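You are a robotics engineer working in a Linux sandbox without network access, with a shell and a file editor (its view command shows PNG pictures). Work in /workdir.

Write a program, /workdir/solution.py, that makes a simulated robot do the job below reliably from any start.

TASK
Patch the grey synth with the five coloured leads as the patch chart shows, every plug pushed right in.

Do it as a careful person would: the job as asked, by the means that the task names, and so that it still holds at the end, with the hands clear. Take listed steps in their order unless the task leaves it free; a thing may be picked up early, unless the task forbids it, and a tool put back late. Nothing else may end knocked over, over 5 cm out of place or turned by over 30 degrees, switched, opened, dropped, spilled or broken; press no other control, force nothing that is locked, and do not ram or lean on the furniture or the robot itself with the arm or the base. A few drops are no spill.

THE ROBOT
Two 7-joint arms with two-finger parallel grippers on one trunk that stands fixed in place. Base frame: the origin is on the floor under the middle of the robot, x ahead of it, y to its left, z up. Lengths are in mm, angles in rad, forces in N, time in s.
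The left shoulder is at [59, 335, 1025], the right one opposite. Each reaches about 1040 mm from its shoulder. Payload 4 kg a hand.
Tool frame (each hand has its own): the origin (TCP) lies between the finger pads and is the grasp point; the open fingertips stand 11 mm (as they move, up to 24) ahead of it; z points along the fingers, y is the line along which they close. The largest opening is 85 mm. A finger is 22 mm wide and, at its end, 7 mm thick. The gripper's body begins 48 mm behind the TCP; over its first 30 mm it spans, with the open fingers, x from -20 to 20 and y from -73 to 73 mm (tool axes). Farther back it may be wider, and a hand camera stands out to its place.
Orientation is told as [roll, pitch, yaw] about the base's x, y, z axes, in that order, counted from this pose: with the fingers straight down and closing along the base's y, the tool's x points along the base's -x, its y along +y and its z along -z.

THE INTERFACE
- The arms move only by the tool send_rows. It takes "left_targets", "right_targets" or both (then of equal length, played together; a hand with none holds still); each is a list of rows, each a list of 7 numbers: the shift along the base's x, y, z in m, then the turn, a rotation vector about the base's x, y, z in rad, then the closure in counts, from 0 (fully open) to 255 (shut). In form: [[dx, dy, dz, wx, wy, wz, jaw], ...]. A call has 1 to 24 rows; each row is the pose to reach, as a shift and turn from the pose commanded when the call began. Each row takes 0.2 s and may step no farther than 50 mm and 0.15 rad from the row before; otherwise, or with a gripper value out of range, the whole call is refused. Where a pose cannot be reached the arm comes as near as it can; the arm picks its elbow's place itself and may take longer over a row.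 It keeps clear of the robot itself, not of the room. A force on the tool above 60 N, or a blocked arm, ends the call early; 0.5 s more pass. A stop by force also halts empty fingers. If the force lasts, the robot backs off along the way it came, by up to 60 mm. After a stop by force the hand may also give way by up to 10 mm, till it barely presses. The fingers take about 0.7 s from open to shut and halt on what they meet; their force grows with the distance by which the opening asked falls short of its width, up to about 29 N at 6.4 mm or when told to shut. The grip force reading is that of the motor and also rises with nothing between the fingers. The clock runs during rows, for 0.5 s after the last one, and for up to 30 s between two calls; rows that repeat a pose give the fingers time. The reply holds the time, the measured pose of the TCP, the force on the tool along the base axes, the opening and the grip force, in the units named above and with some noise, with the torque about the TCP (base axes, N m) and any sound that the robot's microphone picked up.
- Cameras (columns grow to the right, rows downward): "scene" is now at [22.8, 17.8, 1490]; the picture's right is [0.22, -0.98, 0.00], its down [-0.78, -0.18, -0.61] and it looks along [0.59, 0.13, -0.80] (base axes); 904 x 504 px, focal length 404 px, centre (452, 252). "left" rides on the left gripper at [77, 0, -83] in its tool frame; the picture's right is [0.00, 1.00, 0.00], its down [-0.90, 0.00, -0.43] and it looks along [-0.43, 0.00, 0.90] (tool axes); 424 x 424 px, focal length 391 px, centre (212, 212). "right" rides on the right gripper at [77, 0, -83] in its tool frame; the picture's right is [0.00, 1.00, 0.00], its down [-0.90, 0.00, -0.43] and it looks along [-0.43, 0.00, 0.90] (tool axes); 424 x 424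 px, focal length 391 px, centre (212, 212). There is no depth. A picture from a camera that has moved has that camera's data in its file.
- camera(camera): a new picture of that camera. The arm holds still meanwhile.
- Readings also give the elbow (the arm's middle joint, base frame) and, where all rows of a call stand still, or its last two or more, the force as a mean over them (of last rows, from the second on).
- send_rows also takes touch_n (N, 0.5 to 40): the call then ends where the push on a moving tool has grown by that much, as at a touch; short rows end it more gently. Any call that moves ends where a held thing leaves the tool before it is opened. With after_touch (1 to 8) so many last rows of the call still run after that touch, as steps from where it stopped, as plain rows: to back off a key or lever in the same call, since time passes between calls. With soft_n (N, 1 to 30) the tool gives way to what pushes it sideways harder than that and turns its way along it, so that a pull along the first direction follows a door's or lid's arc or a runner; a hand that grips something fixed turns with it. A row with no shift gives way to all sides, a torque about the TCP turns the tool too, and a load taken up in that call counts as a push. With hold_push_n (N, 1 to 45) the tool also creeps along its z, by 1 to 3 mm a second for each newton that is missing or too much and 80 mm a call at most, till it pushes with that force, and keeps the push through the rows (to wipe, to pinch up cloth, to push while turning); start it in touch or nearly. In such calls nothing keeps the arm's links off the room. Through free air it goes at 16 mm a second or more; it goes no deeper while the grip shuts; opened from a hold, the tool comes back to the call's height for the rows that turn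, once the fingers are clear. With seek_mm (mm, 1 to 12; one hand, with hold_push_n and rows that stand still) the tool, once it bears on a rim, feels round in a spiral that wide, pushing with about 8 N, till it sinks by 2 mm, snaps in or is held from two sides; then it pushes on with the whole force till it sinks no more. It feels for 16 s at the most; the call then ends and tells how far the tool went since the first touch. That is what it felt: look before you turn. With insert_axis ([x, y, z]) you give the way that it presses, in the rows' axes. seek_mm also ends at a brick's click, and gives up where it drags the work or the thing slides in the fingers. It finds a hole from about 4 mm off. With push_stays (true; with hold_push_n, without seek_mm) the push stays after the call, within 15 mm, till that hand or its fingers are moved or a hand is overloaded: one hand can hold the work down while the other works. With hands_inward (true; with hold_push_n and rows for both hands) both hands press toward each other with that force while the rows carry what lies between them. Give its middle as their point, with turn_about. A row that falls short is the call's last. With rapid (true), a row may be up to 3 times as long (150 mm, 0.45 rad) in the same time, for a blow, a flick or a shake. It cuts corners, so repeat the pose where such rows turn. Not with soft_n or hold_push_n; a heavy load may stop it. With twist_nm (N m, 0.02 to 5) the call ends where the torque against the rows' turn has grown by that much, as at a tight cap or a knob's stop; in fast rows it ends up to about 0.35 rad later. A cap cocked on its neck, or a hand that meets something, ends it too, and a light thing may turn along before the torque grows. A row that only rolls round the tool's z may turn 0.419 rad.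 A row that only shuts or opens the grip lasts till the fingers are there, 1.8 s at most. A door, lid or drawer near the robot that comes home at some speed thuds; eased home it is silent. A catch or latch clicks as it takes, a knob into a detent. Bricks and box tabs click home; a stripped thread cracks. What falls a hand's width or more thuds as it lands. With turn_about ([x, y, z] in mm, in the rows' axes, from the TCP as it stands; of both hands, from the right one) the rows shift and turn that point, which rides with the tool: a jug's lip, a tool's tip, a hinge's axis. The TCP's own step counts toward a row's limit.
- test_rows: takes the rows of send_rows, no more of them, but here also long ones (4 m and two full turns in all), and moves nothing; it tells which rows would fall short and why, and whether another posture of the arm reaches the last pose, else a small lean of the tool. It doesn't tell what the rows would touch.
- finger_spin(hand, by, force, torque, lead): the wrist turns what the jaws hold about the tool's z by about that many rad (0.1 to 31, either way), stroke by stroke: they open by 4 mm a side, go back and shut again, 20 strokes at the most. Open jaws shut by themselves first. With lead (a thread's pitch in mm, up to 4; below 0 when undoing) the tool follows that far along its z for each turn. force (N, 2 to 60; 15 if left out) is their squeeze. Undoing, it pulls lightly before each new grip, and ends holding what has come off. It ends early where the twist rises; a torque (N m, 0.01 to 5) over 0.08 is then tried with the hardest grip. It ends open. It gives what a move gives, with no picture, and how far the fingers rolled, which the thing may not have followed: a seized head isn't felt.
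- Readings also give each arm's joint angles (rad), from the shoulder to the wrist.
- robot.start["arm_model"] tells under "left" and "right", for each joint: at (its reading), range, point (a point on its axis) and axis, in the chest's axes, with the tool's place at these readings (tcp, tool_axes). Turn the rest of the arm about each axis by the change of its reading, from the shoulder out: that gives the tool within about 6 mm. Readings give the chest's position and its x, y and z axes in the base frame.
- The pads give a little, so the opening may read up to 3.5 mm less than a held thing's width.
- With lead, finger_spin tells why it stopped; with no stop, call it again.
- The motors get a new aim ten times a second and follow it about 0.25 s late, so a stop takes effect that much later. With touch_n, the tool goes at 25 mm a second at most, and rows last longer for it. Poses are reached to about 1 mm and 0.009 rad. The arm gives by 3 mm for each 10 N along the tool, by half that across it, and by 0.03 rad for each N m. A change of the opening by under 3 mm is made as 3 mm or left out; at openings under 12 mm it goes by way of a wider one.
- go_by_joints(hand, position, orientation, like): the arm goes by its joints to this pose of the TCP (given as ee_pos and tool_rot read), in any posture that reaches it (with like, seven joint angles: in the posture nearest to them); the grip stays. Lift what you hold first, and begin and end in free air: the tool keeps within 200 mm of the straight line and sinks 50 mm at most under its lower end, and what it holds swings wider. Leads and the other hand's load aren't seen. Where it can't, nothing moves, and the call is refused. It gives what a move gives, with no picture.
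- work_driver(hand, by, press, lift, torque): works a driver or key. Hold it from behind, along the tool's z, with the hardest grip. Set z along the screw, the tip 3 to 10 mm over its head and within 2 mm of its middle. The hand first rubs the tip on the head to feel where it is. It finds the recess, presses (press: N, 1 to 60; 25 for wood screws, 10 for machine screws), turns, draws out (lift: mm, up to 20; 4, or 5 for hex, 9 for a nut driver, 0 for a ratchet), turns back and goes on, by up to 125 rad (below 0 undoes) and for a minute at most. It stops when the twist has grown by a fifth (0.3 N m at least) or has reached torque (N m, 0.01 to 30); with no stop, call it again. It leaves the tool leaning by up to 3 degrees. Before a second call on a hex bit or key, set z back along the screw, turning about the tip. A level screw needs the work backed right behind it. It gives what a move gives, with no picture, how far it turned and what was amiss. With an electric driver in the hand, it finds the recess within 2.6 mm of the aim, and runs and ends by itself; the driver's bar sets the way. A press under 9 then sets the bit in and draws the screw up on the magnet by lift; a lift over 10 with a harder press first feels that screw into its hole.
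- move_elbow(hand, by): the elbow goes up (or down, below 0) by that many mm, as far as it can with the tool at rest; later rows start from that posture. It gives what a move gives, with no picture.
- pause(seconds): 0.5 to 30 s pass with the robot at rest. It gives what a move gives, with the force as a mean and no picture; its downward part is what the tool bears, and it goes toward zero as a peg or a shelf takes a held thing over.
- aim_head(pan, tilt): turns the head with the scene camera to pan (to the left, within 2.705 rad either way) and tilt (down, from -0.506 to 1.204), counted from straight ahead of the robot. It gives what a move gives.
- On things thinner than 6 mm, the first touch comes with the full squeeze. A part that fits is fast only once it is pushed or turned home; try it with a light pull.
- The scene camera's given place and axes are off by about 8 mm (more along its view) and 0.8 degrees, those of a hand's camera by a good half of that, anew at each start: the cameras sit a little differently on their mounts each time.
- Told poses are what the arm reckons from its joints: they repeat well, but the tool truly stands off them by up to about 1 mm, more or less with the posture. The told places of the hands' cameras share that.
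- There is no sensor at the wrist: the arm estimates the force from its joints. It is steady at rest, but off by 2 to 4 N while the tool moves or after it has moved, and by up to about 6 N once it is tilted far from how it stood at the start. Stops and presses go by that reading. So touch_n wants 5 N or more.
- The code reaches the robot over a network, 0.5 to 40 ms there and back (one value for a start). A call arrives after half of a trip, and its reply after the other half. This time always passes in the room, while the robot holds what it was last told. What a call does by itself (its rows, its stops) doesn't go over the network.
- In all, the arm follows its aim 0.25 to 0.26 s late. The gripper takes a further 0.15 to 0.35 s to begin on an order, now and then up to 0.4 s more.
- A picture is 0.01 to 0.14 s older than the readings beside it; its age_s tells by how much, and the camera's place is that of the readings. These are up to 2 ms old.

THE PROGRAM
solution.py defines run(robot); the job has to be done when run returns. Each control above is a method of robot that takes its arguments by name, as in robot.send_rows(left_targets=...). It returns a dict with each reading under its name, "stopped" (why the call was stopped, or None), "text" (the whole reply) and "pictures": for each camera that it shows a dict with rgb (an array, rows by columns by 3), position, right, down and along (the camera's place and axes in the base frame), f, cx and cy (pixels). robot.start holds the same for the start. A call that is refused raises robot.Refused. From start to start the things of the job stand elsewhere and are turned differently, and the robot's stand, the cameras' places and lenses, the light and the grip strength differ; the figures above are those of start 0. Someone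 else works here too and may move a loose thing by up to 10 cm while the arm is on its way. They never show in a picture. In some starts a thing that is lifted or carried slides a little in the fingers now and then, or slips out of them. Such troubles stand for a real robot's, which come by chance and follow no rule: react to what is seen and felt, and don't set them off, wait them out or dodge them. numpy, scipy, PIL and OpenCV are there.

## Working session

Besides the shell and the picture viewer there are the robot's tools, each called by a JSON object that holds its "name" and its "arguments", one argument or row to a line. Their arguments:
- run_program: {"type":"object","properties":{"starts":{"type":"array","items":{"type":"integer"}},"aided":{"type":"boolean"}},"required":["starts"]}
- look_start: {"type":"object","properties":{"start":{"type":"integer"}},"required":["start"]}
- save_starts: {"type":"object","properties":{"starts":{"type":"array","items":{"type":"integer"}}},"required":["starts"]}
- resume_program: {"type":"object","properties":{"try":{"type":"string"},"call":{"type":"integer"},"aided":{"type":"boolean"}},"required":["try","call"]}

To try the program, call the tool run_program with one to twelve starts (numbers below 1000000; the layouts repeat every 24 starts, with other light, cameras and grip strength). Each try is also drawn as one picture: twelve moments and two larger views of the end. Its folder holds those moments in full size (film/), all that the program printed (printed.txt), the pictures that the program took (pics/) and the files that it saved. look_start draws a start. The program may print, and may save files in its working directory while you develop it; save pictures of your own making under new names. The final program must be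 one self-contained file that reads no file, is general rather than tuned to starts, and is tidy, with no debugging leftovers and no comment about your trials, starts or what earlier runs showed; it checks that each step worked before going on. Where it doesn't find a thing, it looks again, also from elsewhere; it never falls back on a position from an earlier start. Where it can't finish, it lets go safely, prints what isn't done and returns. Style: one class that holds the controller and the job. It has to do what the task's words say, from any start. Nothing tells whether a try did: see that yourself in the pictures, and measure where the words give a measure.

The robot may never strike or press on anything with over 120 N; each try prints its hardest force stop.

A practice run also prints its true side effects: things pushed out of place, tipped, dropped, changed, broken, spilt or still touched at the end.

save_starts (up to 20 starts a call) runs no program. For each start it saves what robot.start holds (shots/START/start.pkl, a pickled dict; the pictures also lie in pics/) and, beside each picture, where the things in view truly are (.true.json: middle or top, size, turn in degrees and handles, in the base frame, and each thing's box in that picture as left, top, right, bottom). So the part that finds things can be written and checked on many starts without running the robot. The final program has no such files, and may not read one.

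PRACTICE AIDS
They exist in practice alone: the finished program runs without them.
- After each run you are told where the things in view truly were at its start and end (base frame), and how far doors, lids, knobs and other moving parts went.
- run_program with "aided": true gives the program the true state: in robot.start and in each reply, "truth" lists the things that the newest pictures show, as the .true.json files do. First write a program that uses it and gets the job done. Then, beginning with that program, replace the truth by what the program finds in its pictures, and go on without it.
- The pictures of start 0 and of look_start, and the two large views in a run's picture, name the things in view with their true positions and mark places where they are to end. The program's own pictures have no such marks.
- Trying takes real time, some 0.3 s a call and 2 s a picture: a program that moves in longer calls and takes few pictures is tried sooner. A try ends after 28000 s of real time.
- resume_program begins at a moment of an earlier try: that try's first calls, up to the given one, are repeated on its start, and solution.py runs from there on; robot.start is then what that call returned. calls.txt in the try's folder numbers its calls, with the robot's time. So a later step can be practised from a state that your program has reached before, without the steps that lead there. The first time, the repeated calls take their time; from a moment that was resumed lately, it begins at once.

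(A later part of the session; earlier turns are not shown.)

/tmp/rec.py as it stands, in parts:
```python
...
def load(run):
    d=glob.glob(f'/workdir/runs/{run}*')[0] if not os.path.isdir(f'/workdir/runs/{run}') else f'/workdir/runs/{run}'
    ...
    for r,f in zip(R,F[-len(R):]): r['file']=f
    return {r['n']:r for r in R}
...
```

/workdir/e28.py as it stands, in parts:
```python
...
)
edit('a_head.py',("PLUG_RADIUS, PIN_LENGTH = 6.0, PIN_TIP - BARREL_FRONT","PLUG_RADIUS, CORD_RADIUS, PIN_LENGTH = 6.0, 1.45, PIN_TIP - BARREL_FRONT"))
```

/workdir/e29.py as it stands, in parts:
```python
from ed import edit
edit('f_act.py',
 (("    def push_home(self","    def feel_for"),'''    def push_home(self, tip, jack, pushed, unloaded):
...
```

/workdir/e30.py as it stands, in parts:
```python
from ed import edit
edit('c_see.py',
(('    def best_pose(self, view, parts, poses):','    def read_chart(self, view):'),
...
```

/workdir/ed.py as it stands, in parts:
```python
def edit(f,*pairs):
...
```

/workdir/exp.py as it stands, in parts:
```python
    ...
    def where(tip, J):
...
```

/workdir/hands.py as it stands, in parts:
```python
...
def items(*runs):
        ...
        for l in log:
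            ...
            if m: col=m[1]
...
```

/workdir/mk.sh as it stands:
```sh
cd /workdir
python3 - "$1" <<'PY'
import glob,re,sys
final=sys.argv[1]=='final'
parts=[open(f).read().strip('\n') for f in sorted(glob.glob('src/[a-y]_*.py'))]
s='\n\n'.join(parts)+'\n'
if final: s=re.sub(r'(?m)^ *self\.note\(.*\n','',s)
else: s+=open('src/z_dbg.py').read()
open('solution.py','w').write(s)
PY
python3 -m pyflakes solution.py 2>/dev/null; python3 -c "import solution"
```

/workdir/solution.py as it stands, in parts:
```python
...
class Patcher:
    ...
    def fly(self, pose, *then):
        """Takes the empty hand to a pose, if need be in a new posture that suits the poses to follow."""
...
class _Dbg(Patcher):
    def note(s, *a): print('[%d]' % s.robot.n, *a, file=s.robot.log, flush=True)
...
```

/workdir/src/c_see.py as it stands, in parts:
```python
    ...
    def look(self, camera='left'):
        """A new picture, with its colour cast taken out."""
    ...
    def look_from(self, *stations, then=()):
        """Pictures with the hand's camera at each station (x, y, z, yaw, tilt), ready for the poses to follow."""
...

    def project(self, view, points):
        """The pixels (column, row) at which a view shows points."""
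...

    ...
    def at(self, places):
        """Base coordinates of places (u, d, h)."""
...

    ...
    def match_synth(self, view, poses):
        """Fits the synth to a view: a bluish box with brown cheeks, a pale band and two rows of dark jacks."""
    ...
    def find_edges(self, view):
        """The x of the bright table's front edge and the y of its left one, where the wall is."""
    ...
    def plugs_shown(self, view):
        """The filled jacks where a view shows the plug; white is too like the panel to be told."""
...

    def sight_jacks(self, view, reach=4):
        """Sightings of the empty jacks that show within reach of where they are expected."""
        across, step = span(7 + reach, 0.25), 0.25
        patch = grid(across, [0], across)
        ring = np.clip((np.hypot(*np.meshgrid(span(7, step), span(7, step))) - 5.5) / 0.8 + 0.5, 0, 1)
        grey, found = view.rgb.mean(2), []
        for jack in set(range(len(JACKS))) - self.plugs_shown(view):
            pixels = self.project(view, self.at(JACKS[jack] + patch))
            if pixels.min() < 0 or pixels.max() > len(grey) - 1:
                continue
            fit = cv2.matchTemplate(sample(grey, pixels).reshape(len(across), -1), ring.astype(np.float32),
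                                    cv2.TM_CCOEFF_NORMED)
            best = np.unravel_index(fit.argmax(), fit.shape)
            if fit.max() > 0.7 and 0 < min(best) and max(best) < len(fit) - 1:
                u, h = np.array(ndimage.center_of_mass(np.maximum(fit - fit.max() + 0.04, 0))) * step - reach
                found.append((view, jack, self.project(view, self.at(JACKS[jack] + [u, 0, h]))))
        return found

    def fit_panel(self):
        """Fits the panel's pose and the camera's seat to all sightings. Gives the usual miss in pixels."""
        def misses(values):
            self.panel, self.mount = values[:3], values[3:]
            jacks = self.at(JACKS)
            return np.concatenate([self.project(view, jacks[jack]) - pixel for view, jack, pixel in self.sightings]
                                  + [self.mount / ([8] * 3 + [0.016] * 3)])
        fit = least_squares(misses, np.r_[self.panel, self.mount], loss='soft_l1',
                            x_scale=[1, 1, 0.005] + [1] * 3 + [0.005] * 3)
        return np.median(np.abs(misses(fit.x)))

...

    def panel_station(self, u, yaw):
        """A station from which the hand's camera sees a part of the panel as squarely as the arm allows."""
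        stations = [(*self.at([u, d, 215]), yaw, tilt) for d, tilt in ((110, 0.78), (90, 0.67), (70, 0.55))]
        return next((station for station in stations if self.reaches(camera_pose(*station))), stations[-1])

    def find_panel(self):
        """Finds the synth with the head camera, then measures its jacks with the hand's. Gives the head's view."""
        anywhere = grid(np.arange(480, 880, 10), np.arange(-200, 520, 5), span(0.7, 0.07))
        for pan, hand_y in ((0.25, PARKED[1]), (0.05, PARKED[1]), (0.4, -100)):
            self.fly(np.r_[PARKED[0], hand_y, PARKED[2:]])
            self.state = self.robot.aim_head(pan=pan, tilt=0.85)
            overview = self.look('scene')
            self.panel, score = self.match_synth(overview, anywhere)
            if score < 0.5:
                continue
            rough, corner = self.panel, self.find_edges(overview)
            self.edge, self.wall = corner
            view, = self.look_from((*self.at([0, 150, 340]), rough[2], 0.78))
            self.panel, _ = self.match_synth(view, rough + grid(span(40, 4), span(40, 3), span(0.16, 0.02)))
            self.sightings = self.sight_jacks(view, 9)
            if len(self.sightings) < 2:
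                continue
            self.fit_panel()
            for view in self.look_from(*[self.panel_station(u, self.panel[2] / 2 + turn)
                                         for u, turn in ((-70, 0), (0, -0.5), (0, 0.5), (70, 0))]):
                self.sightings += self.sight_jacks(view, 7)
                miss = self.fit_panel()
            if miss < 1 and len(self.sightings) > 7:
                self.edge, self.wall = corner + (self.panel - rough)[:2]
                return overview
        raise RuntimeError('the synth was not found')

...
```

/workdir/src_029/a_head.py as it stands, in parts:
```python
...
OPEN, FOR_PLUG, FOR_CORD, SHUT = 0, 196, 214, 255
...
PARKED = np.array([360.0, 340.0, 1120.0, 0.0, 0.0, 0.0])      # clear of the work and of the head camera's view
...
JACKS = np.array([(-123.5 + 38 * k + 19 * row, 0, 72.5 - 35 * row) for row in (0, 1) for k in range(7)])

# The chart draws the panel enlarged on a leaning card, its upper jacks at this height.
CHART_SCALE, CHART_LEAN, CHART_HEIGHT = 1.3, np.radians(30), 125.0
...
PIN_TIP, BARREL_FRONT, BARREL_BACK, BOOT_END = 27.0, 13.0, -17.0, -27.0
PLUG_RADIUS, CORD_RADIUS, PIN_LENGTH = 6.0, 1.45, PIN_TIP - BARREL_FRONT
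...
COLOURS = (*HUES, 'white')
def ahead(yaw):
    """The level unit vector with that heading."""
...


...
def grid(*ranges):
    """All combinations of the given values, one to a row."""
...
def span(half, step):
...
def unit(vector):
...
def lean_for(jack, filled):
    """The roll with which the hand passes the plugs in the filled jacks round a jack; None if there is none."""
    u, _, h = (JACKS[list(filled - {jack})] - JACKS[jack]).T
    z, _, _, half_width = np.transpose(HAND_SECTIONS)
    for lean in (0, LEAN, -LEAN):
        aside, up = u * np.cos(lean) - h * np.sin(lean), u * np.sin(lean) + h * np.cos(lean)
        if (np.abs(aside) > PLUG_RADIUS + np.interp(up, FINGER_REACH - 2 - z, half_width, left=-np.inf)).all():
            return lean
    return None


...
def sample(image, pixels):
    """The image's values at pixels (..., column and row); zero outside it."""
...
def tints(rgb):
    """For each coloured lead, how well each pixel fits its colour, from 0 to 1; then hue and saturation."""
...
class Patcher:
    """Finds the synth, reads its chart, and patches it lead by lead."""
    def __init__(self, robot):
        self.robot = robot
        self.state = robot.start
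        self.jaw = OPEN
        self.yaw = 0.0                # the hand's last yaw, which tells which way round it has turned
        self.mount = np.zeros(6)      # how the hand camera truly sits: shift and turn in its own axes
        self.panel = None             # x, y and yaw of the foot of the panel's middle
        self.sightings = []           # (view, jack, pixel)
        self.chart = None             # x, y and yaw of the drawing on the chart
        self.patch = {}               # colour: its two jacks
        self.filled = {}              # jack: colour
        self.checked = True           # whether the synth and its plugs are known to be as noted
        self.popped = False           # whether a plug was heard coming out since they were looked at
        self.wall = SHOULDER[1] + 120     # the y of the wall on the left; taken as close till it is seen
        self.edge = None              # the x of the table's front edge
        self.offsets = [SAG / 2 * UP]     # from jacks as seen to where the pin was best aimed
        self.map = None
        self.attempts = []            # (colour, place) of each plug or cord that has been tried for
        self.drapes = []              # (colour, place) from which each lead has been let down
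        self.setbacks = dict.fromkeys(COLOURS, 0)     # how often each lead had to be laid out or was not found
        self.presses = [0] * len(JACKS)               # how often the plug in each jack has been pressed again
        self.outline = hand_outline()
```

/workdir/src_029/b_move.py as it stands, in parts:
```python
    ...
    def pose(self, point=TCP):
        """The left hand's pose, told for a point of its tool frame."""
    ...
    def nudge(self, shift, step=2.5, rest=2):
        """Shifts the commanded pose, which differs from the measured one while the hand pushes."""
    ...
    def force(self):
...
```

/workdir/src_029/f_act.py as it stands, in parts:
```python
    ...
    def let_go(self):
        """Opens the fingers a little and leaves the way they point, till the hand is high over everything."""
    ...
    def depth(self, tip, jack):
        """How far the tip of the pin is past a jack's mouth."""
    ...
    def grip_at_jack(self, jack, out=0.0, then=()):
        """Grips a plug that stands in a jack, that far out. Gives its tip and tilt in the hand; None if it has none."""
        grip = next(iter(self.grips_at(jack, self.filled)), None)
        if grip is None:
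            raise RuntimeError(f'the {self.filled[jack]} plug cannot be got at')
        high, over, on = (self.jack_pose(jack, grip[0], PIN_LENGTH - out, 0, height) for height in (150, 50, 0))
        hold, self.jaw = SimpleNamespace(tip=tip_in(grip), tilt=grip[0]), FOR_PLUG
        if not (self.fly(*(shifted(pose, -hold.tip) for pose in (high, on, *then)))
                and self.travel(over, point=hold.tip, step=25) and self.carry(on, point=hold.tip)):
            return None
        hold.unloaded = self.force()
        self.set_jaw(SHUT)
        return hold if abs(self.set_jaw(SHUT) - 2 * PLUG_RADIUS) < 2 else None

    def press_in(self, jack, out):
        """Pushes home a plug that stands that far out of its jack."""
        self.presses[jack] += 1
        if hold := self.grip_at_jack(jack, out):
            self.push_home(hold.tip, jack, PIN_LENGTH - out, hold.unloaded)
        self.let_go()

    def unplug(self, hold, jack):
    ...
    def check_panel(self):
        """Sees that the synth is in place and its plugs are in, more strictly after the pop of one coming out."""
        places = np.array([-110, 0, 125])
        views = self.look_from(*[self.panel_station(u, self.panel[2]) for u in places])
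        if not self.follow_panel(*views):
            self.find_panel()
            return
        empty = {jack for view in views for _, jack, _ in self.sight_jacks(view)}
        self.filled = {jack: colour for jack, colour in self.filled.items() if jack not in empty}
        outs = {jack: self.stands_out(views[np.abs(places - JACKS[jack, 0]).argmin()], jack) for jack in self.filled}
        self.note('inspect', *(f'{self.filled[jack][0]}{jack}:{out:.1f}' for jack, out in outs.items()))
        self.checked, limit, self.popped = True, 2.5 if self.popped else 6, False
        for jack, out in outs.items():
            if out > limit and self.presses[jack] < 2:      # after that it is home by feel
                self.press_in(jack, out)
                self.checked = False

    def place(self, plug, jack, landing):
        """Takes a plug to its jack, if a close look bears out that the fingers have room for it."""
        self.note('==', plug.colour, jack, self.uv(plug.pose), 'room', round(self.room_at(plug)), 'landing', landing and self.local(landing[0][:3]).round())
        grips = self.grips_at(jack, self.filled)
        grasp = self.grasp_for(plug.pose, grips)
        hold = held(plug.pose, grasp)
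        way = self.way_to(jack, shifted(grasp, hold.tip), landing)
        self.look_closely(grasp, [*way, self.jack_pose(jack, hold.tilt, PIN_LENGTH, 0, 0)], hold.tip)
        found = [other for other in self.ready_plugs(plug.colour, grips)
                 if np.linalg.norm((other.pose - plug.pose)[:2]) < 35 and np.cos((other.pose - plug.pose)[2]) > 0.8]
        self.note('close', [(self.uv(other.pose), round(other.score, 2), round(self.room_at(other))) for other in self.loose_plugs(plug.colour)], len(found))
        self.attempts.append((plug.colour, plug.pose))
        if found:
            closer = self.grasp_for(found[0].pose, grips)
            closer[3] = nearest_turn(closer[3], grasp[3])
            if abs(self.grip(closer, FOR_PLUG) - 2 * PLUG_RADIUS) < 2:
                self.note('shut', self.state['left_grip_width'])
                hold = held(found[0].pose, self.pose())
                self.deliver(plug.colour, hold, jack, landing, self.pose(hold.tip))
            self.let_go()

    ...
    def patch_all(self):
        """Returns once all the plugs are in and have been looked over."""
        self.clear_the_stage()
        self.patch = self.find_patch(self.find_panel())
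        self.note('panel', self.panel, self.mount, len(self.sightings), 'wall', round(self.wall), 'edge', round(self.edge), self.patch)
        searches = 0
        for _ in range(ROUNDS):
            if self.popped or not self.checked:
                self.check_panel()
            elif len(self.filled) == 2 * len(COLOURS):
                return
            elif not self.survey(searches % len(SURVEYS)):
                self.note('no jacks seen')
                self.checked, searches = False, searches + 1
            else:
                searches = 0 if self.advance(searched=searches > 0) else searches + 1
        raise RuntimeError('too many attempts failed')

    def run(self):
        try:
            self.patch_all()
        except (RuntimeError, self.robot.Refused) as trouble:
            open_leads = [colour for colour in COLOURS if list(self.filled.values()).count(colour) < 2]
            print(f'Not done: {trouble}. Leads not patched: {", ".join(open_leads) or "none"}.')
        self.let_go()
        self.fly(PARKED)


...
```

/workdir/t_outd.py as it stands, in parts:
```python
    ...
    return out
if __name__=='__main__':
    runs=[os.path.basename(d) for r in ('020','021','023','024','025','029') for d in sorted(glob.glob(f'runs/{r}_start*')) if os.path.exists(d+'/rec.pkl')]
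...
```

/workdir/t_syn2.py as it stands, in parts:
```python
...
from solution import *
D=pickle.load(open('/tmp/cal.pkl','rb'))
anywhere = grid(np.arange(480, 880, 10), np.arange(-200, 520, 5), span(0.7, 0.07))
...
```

View /workdir/v/a.png

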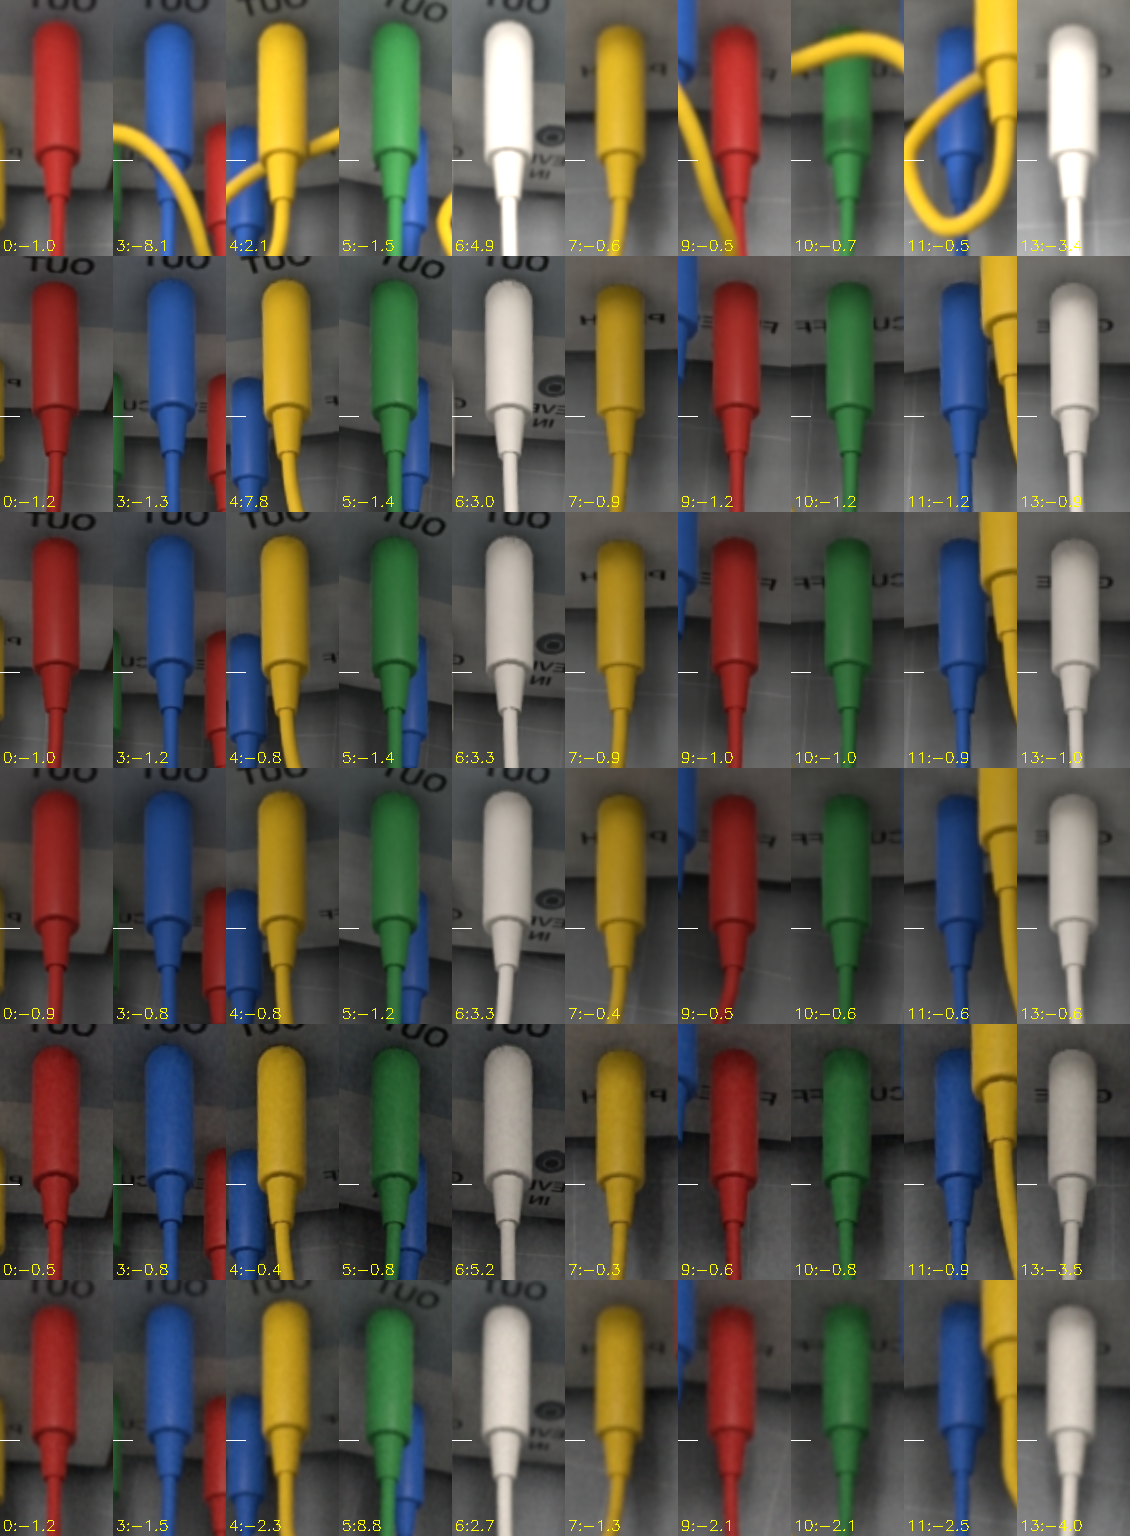

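```bash
cd /workdir && cat > e31.py <<'EOF'
from ed import edit
edit('c_see.py',
(('    def sight_jacks(self, view, reach=4):','        across, step = span(7 + reach'),
'''    def sight_jacks(self, view, reach=4):
        """The pixel of each empty jack that shows within reach of where it is expected."""
'''),
("grey, found = view.rgb.mean(2), []","grey, found = view.rgb.mean(2), {}"),
("found.append((view, jack, self.project(view, self.at(JACKS[jack] + [u, 0, h]))))","found[jack] = self.project(view, self.at(JACKS[jack] + [u, 0, h]))"),
(('    def fit_panel(self):','    def panel_station('),
'''    def fit_panel(self, views, reach, doubts):
        """Fits the panel's pose and the camera's seat, which are unsure by the doubts, to the jacks in some views.

        Gives by how many pixels each sighted jack then misses.
        """
        def misses(change):
            self.panel, self.mount = np.split(before + change * doubts, [3])
            jacks = self.at(JACKS)
            return np.concatenate([self.project(view, jacks[jack]) - pixel for view, jack, pixel in sighted] + [change])
        before = np.r_[self.panel, self.mount]
        sighted = [(view, *sighting) for view in views for sighting in self.sight_jacks(view, reach).items()]
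        fit = least_squares(misses, np.zeros(len(doubts)), loss='soft_l1')
        return np.hypot(*misses(fit.x)[:-len(doubts)].reshape(-1, 2).T)

    def follow_panel(self, *views):
        """Takes up small shifts of the synth. Tells whether its jacks and plugs are still about where they were."""
        self.note('   follow', self.panel * [1, 1, 100])
        self.fit_panel(views, 7, SHIFTED)
        misses = self.fit_panel(views, 7, SHIFTED)
        self.note('       ->', self.panel * [1, 1, 100], misses)
        plugs = sum(len(self.plugs_shown(view)) for view in views)
        return len(misses) + plugs > len(views) and np.mean(np.r_[misses, 0] < 2.5) > 0.6

'''),
(('    def find_panel(self):',None),
'''    def measure_panel(self):
        """From a rough pose of the synth, measures its jacks with the hand's camera. Tells whether they showed."""
        views, enough = self.look_from((*self.at([0, 180, 420]), self.panel[2], 0.78)), (len(JACKS) - len(self.filled)) / 3
        self.panel, score = self.match_synth(views[0], self.panel + grid(span(64, 8), span(56, 4), span(0.16, 0.04)))
        self.note('far', self.panel, round(score, 2), len(self.sight_jacks(views[0], 6)))
        if (self.fit_panel(views, 6, SHIFTED) < 2).sum() < enough:
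            return False
        views += self.look_from(*[self.panel_station(u, self.panel[2] / 2 + turn)
                                  for u, turn in ((-70, 0), (0, -0.5), (0, 0.5), (70, 0))])
        self.fit_panel(views, 9, UNKNOWN)
        misses = self.fit_panel(views, 5, UNKNOWN)
        self.note('near', self.panel, self.mount, len(misses), np.percentile(np.r_[misses, 0], [50, 90, 100]))
        return (misses < 1.5).sum() > enough * len(views)

    def find_panel(self):
        """Finds the synth with the head camera, trying each likely place with the hand's. Gives the head's view."""
        for pan, hand_y in ((0.25, PARKED[1]), (0.05, PARKED[1]), (0.4, -100)):
            self.fly(np.r_[PARKED[0], hand_y, PARKED[2:]])
            self.state = self.robot.aim_head(pan=pan, tilt=0.85)
            overview, untried = self.look('scene'), grid(range(480, 880, 10), range(-200, 520, 5), span(0.7, 0.07))
            for _ in range(2):
                rough, score = self.match_synth(overview, untried)
                self.note('head', rough, round(score, 2))
                if score < 0.5:
                    break
                self.panel, untried = rough, untried[np.linalg.norm(untried[:, :2] - rough[:2], axis=1) > 60]
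                self.edge, self.wall = corner = self.find_edges(overview)
                if self.measure_panel():
                    self.edge, self.wall = corner + (self.panel - rough)[:2]
                    return overview
        raise RuntimeError('the synth was not found')

    def stands_out(self, view, jack):
        """How far the outline of the plug in a jack shows out from where it is when right in; zero if it is hidden."""
        colour, step, reach = self.filled[jack], 0.25, 12
        middle, forward = self.at(JACKS[jack] + [0, BARREL_FRONT, 0]), ahead(self.panel[2])
        side = np.cross(forward, middle - view.place)
        along, across = np.meshgrid(span(26, step), span(9, step), indexing='ij')
        rim = np.sqrt(np.maximum(PLUG_RADIUS ** 2 - across ** 2, 0)) * ((middle - view.place) @ forward) / np.linalg.norm(side)
        outline = (rim > 0) & (along < BARREL_FRONT + rim) & ((along > BARREL_BACK - rim) | (np.abs(across) < 3))
        places = grid(span(26 + reach, step), span(9 + 4, step))
        patch = sample(view.rgb.mean(2) if colour == 'white' else tints(view.rgb)[0][colour],
                       self.project(view, middle + places @ [forward, unit(side)]))
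        patch = np.clip(patch / (np.percentile(patch, 90) + 0.01), 0.55, 0.75)
        fit = cv2.matchTemplate(np.float32(patch.reshape(len(span(26 + reach, step)), -1)), np.float32(outline), cv2.TM_CCOEFF_NORMED).max(1)
        self.fitq = fit.max()
        return reach - step * fit.argmax() if fit.max() > 0.6 else 0.0
'''))
edit('a_head.py',
('''# The chart draws''','''# How unsure the panel's x, y and yaw and the hand camera's seat are: at first, and once they have been measured.
UNKNOWN, SHIFTED = np.array([20, 20, 0.1] + [8] * 3 + [0.016] * 3), np.array([4, 4, 0.01] + [0] * 6)

# The chart draws'''),
("        self.sightings = []           # (view, jack, pixel)\n",""))
edit('f_act.py',
("for _, jack, _ in self.sight_jacks(view)","for jack in self.sight_jacks(view)"),
("len(self.sightings), ",""))
EOF
PYTHONPATH=/workdir python3 e31.py && sh mk.sh && cat > t_out.py <<'EOF'
import pickle,numpy as np,cv2,sys,collections
from solution import *
Patcher.note=lambda *a:None
D=pickle.load(open('/tmp/out.pkl','rb')); places=np.array([-110,0,125]); res=collections.defaultdict(list); M=[]
for r in D:
    p=Patcher(SimpleNamespace(start={})); p.panel,p.mount,p.filled=r['panel'],r['mount'],r['filled']
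    for v in r['views']: v.rgb=v.rgb.astype(np.float32)
    ok=p.follow_panel(*r['views']); m=p.fit_panel(r['views'],7,SHIFTED); M+=list(m)
    if not ok or m.max()>1.5: print(r['run'],r['n'],'follow',ok,m)
    for jack in sorted(p.filled):
        v=r['views'][np.abs(places-JACKS[jack,0]).argmin()]
        o=p.stands_out(v,jack); q=p.fitq; res[jack].append((o,q))
        if abs(o+0.5)>1.5 or q<0.7: print(r['run'],r['n'],jack,o,round(q,2))
        if r['run'][-1] in '05':
            keep=p.panel.copy(); p.panel=keep+np.r_[5*ahead(keep[2])[:2]+2*ahead(keep[2]+1.57)[:2],0]; o2=p.stands_out(v,jack); p.panel=keep
            if abs(o2-o-5)>1: print('  shift',r['run'],jack,o,o2)
for j in res: print(j,np.percentile(res[j],[0,5,50,95,100],axis=0).T.ravel())
print(np.percentile(M,[50,90,99]))
EOF
python3 t_out.py
```

```text
020_start17 401 follow True [0.48 0.75 0.55 0.4  0.46 1.74]
020_start21 384 13 1.75 0.91
020_start23 226 follow True [0.98 0.43 0.94 0.08 0.6  1.55 2.01 1.31 0.82 0.47 0.45 1.08]
020_start23 442 follow True [1.06 0.86 0.5  0.47 0.79 1.91]
020_start23 442 13 1.75 0.92
021_start24 383 10 7.25 0.86
021_start27 419 13 1.5 0.91
021_start30 435 13 1.5 0.92
021_start30 454 13 1.25 0.92
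021_start33 383 13 1.25 0.9
021_start43 393 13 2.0 0.93
023_start25 424 13 1.75 0.92
023_start27 416 13 1.75 0.91
023_start36 423 13 1.25 0.89
023_start43 470 13 2.0 0.93
024_start49 371 13 1.25 0.93
024_start51 406 13 1.5 0.92
024_start56 454 13 1.5 0.92
024_start60 392 follow True [1.66 1.27 0.91 1.53 2.03 0.79]
024_start67 745 13 1.5 0.93
024_start71 379 13 1.25 0.92
025_start57 380 13 2.0 0.93
025_start59 376 13 1.5 0.92
025_start61 454 13 1.5 0.92
025_start66 597 6 1.25 0.95
025_start69 377 13 2.25 0.9
025_start70 375 follow True [0.07 0.33 0.12 0.24 0.03 1.52]
029_start1051 433 13 1.75 0.91
029_start2408 466 follow True [1.71 3.06 1.34 2.38 2.95 1.35]
029_start2408 486 follow False [1.72 3.23 1.47 3.11 3.33 1.42]
029_start2408 514 follow False [1.82 3.37 1.5  3.12 3.44 1.52]
029_start3601 411 13 1.75 0.86
029_start7211 424 13 2.25 0.92
029_start96009 429 13 1.5 0.92
029_start9613 405 follow True [0.29 0.51 0.18 0.65 0.62 1.75]
029_start9613 405 13 1.75 0.93
0 [-0.75 -0.5  -0.25  0.25  0.75  0.95  0.95  0.96  0.97  0.98]
3 [-1.25 -0.75 -0.25  0.    0.25  0.84  0.96  0.96  0.97  0.97]
4 [-1.25 -0.79 -0.25  0.    0.25  0.9   0.95  0.96  0.97  0.97]
5 [-0.75 -0.75 -0.25  0.    0.25  0.93  0.95  0.96  0.97  0.97]
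6 [-0.5  -0.25  0.25  0.75  1.25  0.92  0.93  0.94  0.95  0.96]
7 [-0.5  -0.5  -0.25  0.25  0.5   0.94  0.95  0.95  0.96  0.97]
9 [-0.75 -0.5  -0.25  0.    0.25  0.95  0.95  0.96  0.96  0.97]
10 [-0.75 -0.5   0.    0.5   7.25  0.86  0.95  0.95  0.96  0.96]
11 [-1.5  -0.5   0.    0.5   0.5   0.75  0.87  0.91  0.96  0.97]
13 [-0.25  0.    0.75  2.    2.25  0.86  0.9   0.93  0.95  0.96]
[0.33 0.88 3.1 ]
```

```bash
cd /workdir && cat > e32.py <<'EOF'
from ed import edit
edit('c_see.py',
(('    def stands_out(self, view, jack):',None),
'''    def stands_out(self, view, jack):
        """How far both ends of the plug in a jack show out from where they are when it is right in."""
        colour, step, reach, outs = self.filled[jack], 0.25, 12, []
        image = view.rgb.mean(2) if colour == 'white' else tints(view.rgb)[0][colour]
        middle, forward = self.at(JACKS[jack] + [0, BARREL_FRONT, 0]), ahead(self.panel[2])
        side = np.cross(forward, middle - view.place)
        slant = (middle - view.place) @ forward / np.linalg.norm(side)
        for end in (BARREL_FRONT, BARREL_BACK):
            along, across = np.meshgrid(end + span(12, step), span(9, step), indexing='ij')
            rim = slant * np.sqrt(np.maximum(PLUG_RADIUS ** 2 - across ** 2, 0))
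            outline = (rim > 0) & (along < BARREL_FRONT + rim) & ((along > BARREL_BACK - rim) | (np.abs(across) < 3))
            places = grid(end + span(12 + reach, step), span(13, step)) @ [forward, unit(side)]
            patch = sample(image, self.project(view, middle + places)).reshape(-1, len(span(13, step)))
            patch = np.clip(patch / (np.percentile(patch, 90) + 0.01), 0.55, 0.75)
            fit = cv2.matchTemplate(np.float32(patch), np.float32(outline), cv2.TM_CCOEFF_NORMED).max(1)
            outs.append(reach - step * fit.argmax() if fit.max() > 0.6 else 0.0)
        return min(outs)
'''))
EOF
PYTHONPATH=/workdir python3 e32.py && sh mk.sh && sed -i 's/q=p.fitq/q=1/; s/if abs(o+0.5)>1.5 or q<0.7/if abs(o+0.5)>1.5/; s/or m.max()>1.5//' t_out.py && python3 t_out.py
```

```text
020_start12 387 6 -3.5 1
020_start12 387 13 -3.0 1
020_start13 392 6 -3.25 1
020_start13 392 13 -2.75 1
020_start16 457 6 -2.75 1
020_start17 401 6 -3.75 1
020_start17 401 13 -2.75 1
020_start18 385 6 -3.75 1
020_start18 385 13 -3.75 1
020_start19 607 6 -5.25 1
020_start19 607 13 -3.5 1
020_start2 450 6 -3.25 1
020_start2 450 13 -2.25 1
020_start20 353 6 -3.75 1
020_start21 384 6 -3.5 1
020_start21 384 13 -3.5 1
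020_start23 442 5 -2.25 1
020_start23 442 6 -3.25 1
020_start23 442 13 -2.5 1
020_start4 694 13 -2.5 1
020_start4 780 6 -3.25 1
020_start4 780 13 -2.5 1
021_start24 383 3 -12.0 1
021_start24 383 6 -3.25 1
021_start24 383 13 -2.75 1
021_start25 376 6 -3.25 1
021_start25 376 13 -2.75 1
021_start27 419 6 -3.5 1
021_start27 419 13 -3.25 1
021_start29 378 6 -3.75 1
021_start29 378 13 -3.5 1
021_start30 435 6 -3.5 1
021_start30 435 13 -2.75 1
021_start30 454 6 -3.75 1
021_start30 454 13 -2.75 1
021_start31 422 6 -3.75 1
021_start31 422 13 -3.0 1
021_start33 383 6 -2.25 1
021_start33 383 13 -2.25 1
021_start34 390 6 -2.75 1
021_start4 390 6 -3.75 1
021_start4 390 13 -2.5 1
021_start43 393 6 -4.0 1
021_start43 393 13 -2.5 1
021_start8 402 6 -4.0 1
021_start8 402 13 -3.25 1
023_start25 424 6 -3.0 1
023_start26 424 6 -3.25 1
023_start26 424 13 -2.25 1
023_start27 416 6 -3.25 1
023_start27 416 13 -3.5 1
023_start31 616 6 -3.75 1
023_start31 616 13 -2.75 1
023_start32 531 6 -4.25 1
023_start32 531 13 -3.25 1
023_start36 423 6 -3.25 1
023_start43 470 6 -3.75 1
023_start43 470 13 -2.5 1
023_start47 452 6 -3.75 1
023_start47 452 13 -3.5 1
024_start48 376 6 -2.75 1
024_start49 371 6 -3.5 1
024_start49 371 13 -2.5 1
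024_start50 374 6 -3.25 1
024_start50 374 13 -2.5 1
024_start51 406 6 -3.0 1
024_start51 406 13 -3.0 1
024_start52 426 6 -4.25 1
024_start52 426 13 -3.5 1
024_start53 357 6 -3.0 1
024_start53 357 13 -2.5 1
024_start54 444 6 -3.25 1
024_start54 444 13 -3.0 1
024_start55 413 6 -3.25 1
024_start55 413 13 -2.5 1
024_start56 454 6 -3.25 1
024_start56 454 13 -2.5 1
024_start60 392 6 -2.75 1
024_start67 745 6 -3.25 1
024_start71 379 6 -3.25 1
024_start71 379 13 -3.0 1
025_start57 380 6 -3.25 1
025_start58 376 6 -3.0 1
025_start58 376 13 -2.25 1
025_start59 376 6 -3.5 1
025_start59 376 13 -2.75 1
025_start61 454 6 -3.0 1
025_start62 384 6 -3.75 1
025_start62 384 13 -3.0 1
025_start63 406 6 -3.75 1
025_start63 406 13 -2.5 1
025_start64 450 6 -3.0 1
025_start64 450 13 -3.0 1
025_start65 372 6 -3.5 1
025_start65 372 13 -2.75 1
025_start66 405 13 -3.0 1
025_start66 597 13 -2.5 1
025_start68 455 6 -2.25 1
025_start69 377 6 -4.0 1
025_start69 377 13 -3.0 1
025_start70 375 6 -3.5 1
025_start70 375 13 -2.75 1
029_start1028 423 5 -2.25 1
029_start1028 423 6 -3.0 1
029_start1051 433 6 -3.0 1
029_start12018 415 6 -3.75 1
029_start12018 415 13 -2.75 1
029_start24022 417 6 -3.75 1
029_start24022 417 13 -2.75 1
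029_start2408 466 3 -2.25 1
029_start2408 466 4 -2.75 1
029_start2408 466 6 -4.5 1
029_start2408 466 9 -2.25 1
029_start2408 466 10 -2.75 1
029_start2408 466 11 -3.25 1
029_start2408 466 13 -4.0 1
029_start2408 486 follow False [1.72 3.23 1.47 3.11 3.33 1.42]
029_start2408 486 4 -2.25 1
029_start2408 486 6 -4.5 1
029_start2408 486 10 -2.5 1
029_start2408 486 11 -3.0 1
029_start2408 486 13 -4.5 1
029_start2408 514 follow False [1.82 3.37 1.5  3.12 3.44 1.52]
029_start2408 514 3 -2.25 1
029_start2408 514 4 -2.75 1
029_start2408 514 6 -5.25 1
029_start2408 514 10 -2.75 1
029_start2408 514 11 -3.25 1
029_start2408 514 13 -4.75 1
029_start3601 411 6 -2.75 1
029_start3601 411 13 -2.5 1
029_start48006 420 6 -3.75 1
029_start48006 420 13 -3.25 1
029_start4802 414 6 -3.25 1
029_start7211 424 6 -2.75 1
029_start7211 424 13 -2.25 1
029_start96009 429 6 -3.5 1
029_start96009 429 13 -2.75 1
029_start9613 405 6 -3.5 1
029_start9613 405 13 -2.25 1
0 [-2.   -1.75 -1.5  -1.25 -0.75  1.    1.    1.    1.    1.  ]
3 [-12.    -1.75  -1.5   -1.    -0.75   1.     1.     1.     1.     1.  ]
4 [-2.75 -1.75 -1.25 -0.75 -0.5   1.    1.    1.    1.    1.  ]
5 [-2.25 -2.   -1.75 -1.25 -1.    1.    1.    1.    1.    1.  ]
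6 [-5.25 -4.41 -3.38 -2.75 -1.75  1.    1.    1.    1.    1.  ]
7 [-2.   -1.5  -1.25 -0.75  0.    1.    1.    1.    1.    1.  ]
9 [-2.25 -1.75 -1.25 -1.   -0.75  1.    1.    1.    1.    1.  ]
10 [-2.75 -1.75 -1.25 -1.25 -0.75  1.    1.    1.    1.    1.  ]
11 [-3.25 -1.5  -1.25 -0.75 -0.25  1.    1.    1.    1.    1.  ]
13 [-4.75 -3.64 -2.75 -2.   -1.    1.    1.    1.    1.    1.  ]
[0.33 0.88 3.1 ]
```

```bash
cd /workdir && cat > e33.py <<'EOF'
from ed import edit
edit('c_see.py',
(('    def stands_out(self, view, jack):',None),
'''    def stands_out(self, view, jack):
        """How far the outline of the plug in a jack shows out from where it is when right in; zero if it is hidden."""
        middle, forward, step, reach = self.at(JACKS[jack] + [0, BARREL_FRONT, 0]), ahead(self.panel[2]), 0.25, 12
        side = np.cross(forward, middle - view.place)
        slant = (middle - view.place) @ forward / np.linalg.norm(side)
        along, across = np.meshgrid(span(26, step), span(9, step), indexing='ij')
        rim = slant * np.sqrt(np.maximum(PLUG_RADIUS ** 2 - across ** 2, 0))
        outline = (rim > 0) & (along < BARREL_FRONT + rim) & ((along > BARREL_BACK - rim) | (np.abs(across) < 3))
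        pixels = self.project(view, middle + grid(span(26 + reach, step), span(13, step)) @ [forward, unit(side)])
        fits = {colour: sample(fit, pixels) for colour, fit in tints(view.rgb)[0].items()}
        own = fits.pop(self.filled[jack], sample(view.rgb.mean(2), pixels))
        own = np.clip(own / (np.percentile(own, 90) + 0.01), 0.5, 0.7)
        patch = np.where(np.max([*fits.values()], 0) > 0.5, 0.6, own).reshape(-1, len(span(13, step)))
        fit = cv2.matchTemplate(np.float32(patch), np.float32(outline), cv2.TM_CCOEFF_NORMED).max(1)
        return reach - step * fit.argmax() if fit.max() > 0.6 else 0.0
'''))
EOF
PYTHONPATH=/workdir python3 e33.py && sh mk.sh && sed -i 's/abs(o+0.5)>1.5/abs(o)>1.6/' t_out.py && python3 t_out.py
```

```text
029_start2408 486 follow False [1.72 3.23 1.47 3.11 3.33 1.42]
029_start2408 514 follow False [1.82 3.37 1.5  3.12 3.44 1.52]
029_start3601 411 13 2.0 1
029_start7211 424 13 1.75 1
0 [-0.75 -0.75 -0.25  0.    0.75  1.    1.    1.    1.    1.  ]
3 [-1.25 -1.   -0.5   0.    0.25  1.    1.    1.    1.    1.  ]
4 [-1.25 -0.79 -0.5   0.    0.    1.    1.    1.    1.    1.  ]
5 [-0.75 -0.75 -0.25  0.    0.25  1.    1.    1.    1.    1.  ]
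6 [-0.5  -0.25  0.25  0.5   1.    1.    1.    1.    1.    1.  ]
7 [-0.75 -0.5  -0.25  0.05  0.5   1.    1.    1.    1.    1.  ]
9 [-0.75 -0.5  -0.25  0.    0.25  1.    1.    1.    1.    1.  ]
10 [-1.   -0.5   0.    0.25  1.5   1.    1.    1.    1.    1.  ]
11 [-1.5 -0.5  0.   0.5  0.5  1.   1.   1.   1.   1. ]
13 [-0.5  -0.14  0.5   1.5   2.    1.    1.    1.    1.    1.  ]
[0.33 0.88 3.1 ]
```

```bash
cd /workdir && cat > e34.py <<'EOF'
from ed import edit
edit('f_act.py',
('''            raise RuntimeError(f'the {self.filled[jack]} plug cannot be got at')
''','''            return None
'''),
(('        places = np.array([-110, 0, 125])','    def place(self, plug'),
'''        places = np.array([-110, 0, 125])
        for _ in range(2):
            views = self.look_from(*[self.panel_station(u, self.panel[2]) for u in places])
            if self.follow_panel(*views):
                break
            self.find_panel()
        empty = {jack for view in views for jack in self.sight_jacks(view)}
        self.filled = {jack: colour for jack, colour in self.filled.items() if jack not in empty}
        outs = {jack: self.stands_out(views[np.abs(places - JACKS[jack, 0]).argmin()], jack) for jack in self.filled}
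        self.note('inspect', *(f'{self.filled[jack][0]}{jack}:{out:.1f}' for jack, out in outs.items()))
        self.proud = [jack for jack, out in outs.items() if out > (1.5 if self.popped else 3)]
        self.checked, self.popped = True, False
        for jack in self.proud:
            if self.presses[jack] < 2:
                self.press_in(jack, outs[jack])
                self.checked = False

'''),
(('''            open_leads = [colour''','''        self.let_go()
        self.fly(PARKED)'''),
'''            print(f'Stopped: {trouble}.')
        for colour in COLOURS:
            if sum(plug == colour and jack not in self.proud for jack, plug in self.filled.items()) < 2:
                print(f'Not done: the {colour} lead has a plug that is not right in.')
'''))
edit('a_head.py',
("        self.checked = True ","        self.proud = []               # the jacks whose plugs stood out when last looked at\n        self.checked = True "))
EOF
PYTHONPATH=/workdir python3 e34.py && sh mk.sh && tail -22 src/f_act.py && cat > t_cal.py <<'EOF'
import pickle,numpy as np,cv2,sys,time,multiprocessing as mp
from solution import *
D=pickle.load(open('/tmp/cal.pkl','rb'))
anywhere = grid(np.arange(480, 880, 10), np.arange(-200, 520, 5), span(0.7, 0.07))
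def work(k):
    r=D[k]
    if r['far'] is None: return
    p=Patcher(SimpleNamespace(start={})); log=[]; p.note=lambda *a:log.append(a)
    for v in r['head']+[r['far']]+r['near']: v.rgb=v.rgb.astype(np.float32)
    p.panel=p.match_synth(r['head'][0],anywhere)[0]; q=[[r['far']],r['near']]; p.look_from=lambda *a:q.pop(0); p.wall=550
    t=time.process_time(); ok=p.measure_panel()
    return r['run'],ok,(p.panel-r['true'])*[1,1,100],p.mount*[1,1,1,100,100,100],log[-1][3],log[-1][4],time.process_time()-t
if __name__=='__main__':
    with mp.Pool(2) as P: res=[r for r in P.map(work,range(len(D))) if r]
    res.sort(key=lambda r:-np.abs(r[2]).max())
    for r in res[:5]+[r for r in res if not r[1]]: print(*r)
    print('n',np.percentile([r[4] for r in res],[0,10,50,100]),'miss',np.percentile([r[5] for r in res],[50,100],axis=0))
    print('mount',np.std([r[3] for r in res],0),np.abs([r[3] for r in res]).max(0))
EOF
time python3 t_cal.py
```

```text
                return
            elif not self.survey(searches % len(SURVEYS)):
                self.note('no jacks seen')
                self.checked, searches = False, searches + 1
            else:
                searches = 0 if self.advance(searched=searches > 0) else searches + 1
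        raise RuntimeError('too many attempts failed')

    def run(self):
        try:
            self.patch_all()
        except (RuntimeError, self.robot.Refused) as trouble:
            print(f'Stopped: {trouble}.')
        for colour in COLOURS:
            if sum(plug == colour and jack not in self.proud for jack, plug in self.filled.items()) < 2:
                print(f'Not done: the {colour} lead has a plug that is not right in.')
        self.let_go()
        self.fly(PARKED)


def run(robot):
    Patcher(robot).run()multiprocessing.pool.RemoteTraceback: 
"""
Traceback (most recent call last):
  File "/workdir/t_cal.py", line 12, in work
    return r['run'],ok,(p.panel-r['true'])*[1,1,100],p.mount*[1,1,1,100,100,100],log[-1][3],log[-1][4],time.process_time()-t
                                                                                            ~~~~~~~^^^
IndexError: tuple index out of range
"""

The above exception was the direct cause of the following exception:

Traceback (most recent call last):
  File "/workdir/t_cal.py", line 14, in <module>
    with mp.Pool(2) as P: res=[r for r in P.map(work,range(len(D))) if r]
                                          ~~~~~^^^^^^^^^^^^^^^^^^^^
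IndexError: tuple index out of range

real	1m3.559s
user	1m49.522s
sys	0m15.216s
```

```bash
cd /workdir && python3 - <<'EOF'
s=open('t_cal.py').read()
s=s.replace("    return r['run'],ok,","    if log[-1][0]!='near': print('FAR FAIL',r['run'],log,r['true'],p.panel,p.fit_panel([r['far']],6,SHIFTED),flush=True); return\n    return r['run'],ok,")
open('t_cal.py','w').write(s)
EOF
time python3 t_cal.py
```

```text
FAR FAIL 025_start64 [('far', array([607.  , 139.5 ,   0.02]), 1.51, 13)] [610.25 144.6    0.03] [605.68 141.66   0.02] [5.97 4.2  2.51 0.61 1.51 3.31 5.4  4.1  2.61 1.15 0.51 2.04 3.61 5.27]
FAR FAIL 029_start2408 [('far', array([700.  , 150.  ,  -0.22]), 1.21, 14)] [699.21 152.86  -0.19] [699.61 150.22  -0.23] [6.39 4.45 2.45 0.47 1.67 3.42 5.29 4.36 2.74 1.2  0.46 2.04 3.5  5.11]
021_start4 True [ 0.08 -0.39 -0.32] [ 8.97 -3.89 -3.08 -1.04 -0.3   0.74] 52 [0.26 0.41 0.57] 0.6065722020000024
018_start9 True [0.01 0.09 0.06] [-1.68 -2.68 -2.07 -0.25 -1.27  0.26] 47 [0.45 0.68 0.91] 0.5711062390000006
020_start18 True [-0.09 -0.07  0.01] [ 3.79  0.48  3.65 -0.1  -0.6  -0.91] 44 [0.29 0.62 0.83] 0.5584891739999982
023_start26 True [-0.02  0.05 -0.  ] [ 0.64  2.86  2.59  0.34 -1.44  0.63] 46 [0.13 0.36 0.7 ] 0.5512869330000001
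016_start2 True [-0.01  0.05 -0.  ] [-3.54 -0.51  6.65  0.69 -0.55  0.64] 42 [0.27 0.39 0.55] 0.5450439469999999
n [41. 43. 44. 52.] miss [[0.16 0.33 0.5 ]
 [0.45 1.85 2.18]]
mount [3.36 2.35 4.27 0.54 0.67 0.59] [ 9.99  6.11 10.7   1.43  1.76  1.34]
real	1m14.065s
user	2m8.100s
sys	0m17.814s
```

```bash
cd /workdir && sed -i 's/if (self.fit_panel(views, 6, SHIFTED) < 2).sum() < enough:/if len(self.fit_panel(views, 6, SHIFTED)) < enough:/' src/c_see.py && sh mk.sh && python3 - <<'EOF'
s=open('t_cal.py').read()
s=s.replace("    res.sort(key=lambda r:-np.abs(r[2]).max())\n","    res.sort(key=lambda r:-r[5][1])\n")
open('t_cal.py','w').write(s)
EOF
python3 t_cal.py; grep -h "panel \[" runs/025_start64/log.txt | cut -c1-150
```

```text
021_start8 True [ 0.02 -0.01 -0.01] [ 2.09 -2.2  -6.16 -0.1   0.1   0.14] 47 [0.31 1.85 2.18] 0.5703831900000012
020_start8 True [ 0.02 -0.01 -0.01] [ 1.95 -2.14 -5.98 -0.01  0.01 -0.06] 47 [0.27 1.47 1.86] 0.5555140840000021
016_start7 True [-0.    0.01  0.  ] [ 0.11 -1.39  6.82  0.02  0.27 -0.2 ] 43 [0.31 1.12 1.57] 0.5495403420000002
016_start8 True [ 0.01 -0.01 -0.01] [ 0.49 -1.32 -5.95  0.2   0.47  0.56] 47 [0.43 0.89 1.09] 0.5764942700000013
020_start23 True [ 0.04 -0.01  0.01] [-1.84 -1.   -1.89 -0.78  1.59 -0.49] 44 [0.44 0.85 1.17] 0.5348004469999985
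n [41. 43. 44. 52.] miss [[0.16 0.33 0.5 ]
 [0.45 1.85 2.18]]
mount [3.37 2.37 4.53 0.54 0.66 0.58] [ 9.99  6.11 11.33  1.43  1.76  1.34]
[22] panel [610.25 144.6    0.03] [ -4.75  -2.29 -10.38   0.     0.    -0.  ] 36 wall 491 edge 340 {'red': (0, 9), 'yellow': (4, 7), 'green': (5, 10),
```

```bash
cd /workdir && cat mkres.py; cat body.py; tail -5 runs/029_start7211/calls.txt; tail -3 runs/029_start7211/log.txt
```

```text
# usage: mkres.py RUN_startN call body.py  -> solution.py = debug build + experiment
import sys,pickle,subprocess,re
run,call,body=sys.argv[1],int(sys.argv[2]),open(sys.argv[3]).read()
subprocess.run('sh mk.sh',shell=True)
R=[r for r in pickle.load(open(f'runs/{run}/rec.pkl','rb')) if r['n']<=call][-1]
s=int(re.findall(r'start(\d+)',run)[0])%24
M=pickle.load(open(f'shots/{s}/start.pkl','rb'))['arm_model']
open('solution.py','a').write(f'''

class _Exp(_Dbg):
    def patch_all(s):
        s.robot.start = dict(s.robot.start, arm_model={dict(left=M['left'])!r})
        s.panel, s.mount, s.filled, s.wall, s.edge = np.array({list(map(float,R['panel']))}), np.array({list(map(float,R['mount']))}), {dict(R['filled'])!r}, {float(R['wall'])}, {float(R['edge'])}
        s.patch = {{'red':(0,9),'yellow':(4,7),'green':(5,10),'blue':(3,11),'white':(6,13)}}; s.chart = 0
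'''+''.join('        '+l+'\n' for l in body.splitlines())+'''
    def run(s): s.patch_all()
_Dbg = _Exp
''')
s.yaw = s.pose()[3]; s.jaw = OPEN
searches = 0
for _ in range(8):
    if len(s.filled) == 10: break
    s.survey(searches % 4)
    searches = 0 if s.advance(searched=searches > 0) else searches + 1
423 905.0 s send_rows
424 905.0 s camera
425 907.0 s send_rows
426 913.6 s go_by_joints
427 914.9 s send_rows
[425]    posture -23 -> 65 [-0.05 -0.03 -0.01  1.65 -0.    1.52  0.04]
   [426] JOINTS OFF [-0.05 -0.03 -0.01  1.65 -0.    1.52  0.04] [ 0.15 -0.    0.15  0.    0.    0.   -0.  ]
[427] end 914.9 real 795 elbow -111 10
```

```bash
cd /workdir && cat > body.py <<'EOF'
s.yaw = s.pose()[3]; s.jaw = OPEN
s.note('was', s.panel, s.mount)
s.panel = s.panel + [30, -50, 0.1]
s.check_panel()
s.note('now', s.panel, s.mount, s.checked, s.proud, s.filled)
for jack in (5, 13):
    if hold := s.grip_at_jack(jack):
        for _ in range(3):
            s.nudge(-2.2 * ahead(s.panel[2])); s.note(' pull', s.depth(hold.tip, jack), s.force() - hold.unloaded)
        s.nudge(1.5 * ahead(s.panel[2]))
    s.let_go()
s.note('popped', s.popped)
for _ in range(3):
    s.check_panel()
    if s.checked: break
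s.fly(PARKED)
EOF
python3 mkres.py 029_start7211 424 body.py
```

```text
(no output)
```

{"name": "resume_program", "arguments": {
  "try": "029_start7211",
  "call": 424
}}

```text
start 7211: the program ran to its end; ended at 1090 s after 97 calls; force stops 0; side effects: none; picture: runs/031_start7211/film.png
truly, at the start (base frame, mm): green patch lead middle [415.0, 434.0, 733.0]; green plug middle [508.0, 421.0, 736.0], turned -110.0 degrees; green plug middle [493.0, 382.0, 736.0], turned -110.0 degrees; red patch lead middle [567.0, 458.0, 733.0]; red plug middle [661.0, 448.0, 736.0], turned -109.0 degrees; red plug middle [647.0, 408.0, 736.0], turned -109.0 degrees; white patch lead middle [430.0, 222.0, 733.0]; white plug middle [521.0, 245.0, 736.0], turned -89.0 degrees; white plug middle [522.0, 203.0, 736.0], turned -89.0 degrees; yellow patch lead middle [405.0, 116.0, 733.0]; yellow plug middle [497.0, 139.0, 736.0], turned -89.0 degrees; yellow plug middle [498.0, 97.0, 736.0], turned -89.0 degrees; blue patch lead middle [466.0, -39.0, 733.0]; blue plug middle [544.0, 14.0, 736.0], turned -69.0 degrees; blue plug middle [559.0, -25.0, 736.0], turned -69.0 degrees; model head middle [461.0, -156.0, 740.0], turned -60.0 degrees
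truly, at the end (base frame, mm): green patch lead middle [522.0, 155.0, 763.0]; green plug middle [613.0, 177.0, 767.0], turned -98.0 degrees; green plug middle [603.0, 121.0, 802.0], turned -98.0 degrees; red patch lead middle [542.0, 278.0, 790.0]; red plug middle [618.0, 215.0, 767.0], turned -98.0 degrees; red plug middle [631.0, 309.0, 802.0], turned 82.0 degrees; white patch lead middle [514.0, 92.0, 765.0]; white plug middle [601.0, 83.0, 802.0], turned -98.0 degrees; white plug middle [598.0, 65.0, 767.0], turned -98.0 degrees; yellow patch lead middle [537.0, 231.0, 765.0]; yellow plug middle [628.0, 290.0, 767.0], turned -98.0 degrees; yellow plug middle [611.0, 159.0, 802.0], turned -98.0 degrees; blue patch lead middle [527.0, 182.0, 763.0]; blue plug middle [616.0, 196.0, 802.0], turned -98.0 degrees; blue plug middle [608.0, 140.0, 767.0], turned -98.0 degrees; model hip block middle [465.0, -260.0, 742.0], turned -78.0 degrees
filled 10 time 1090.2 attempts 0
```

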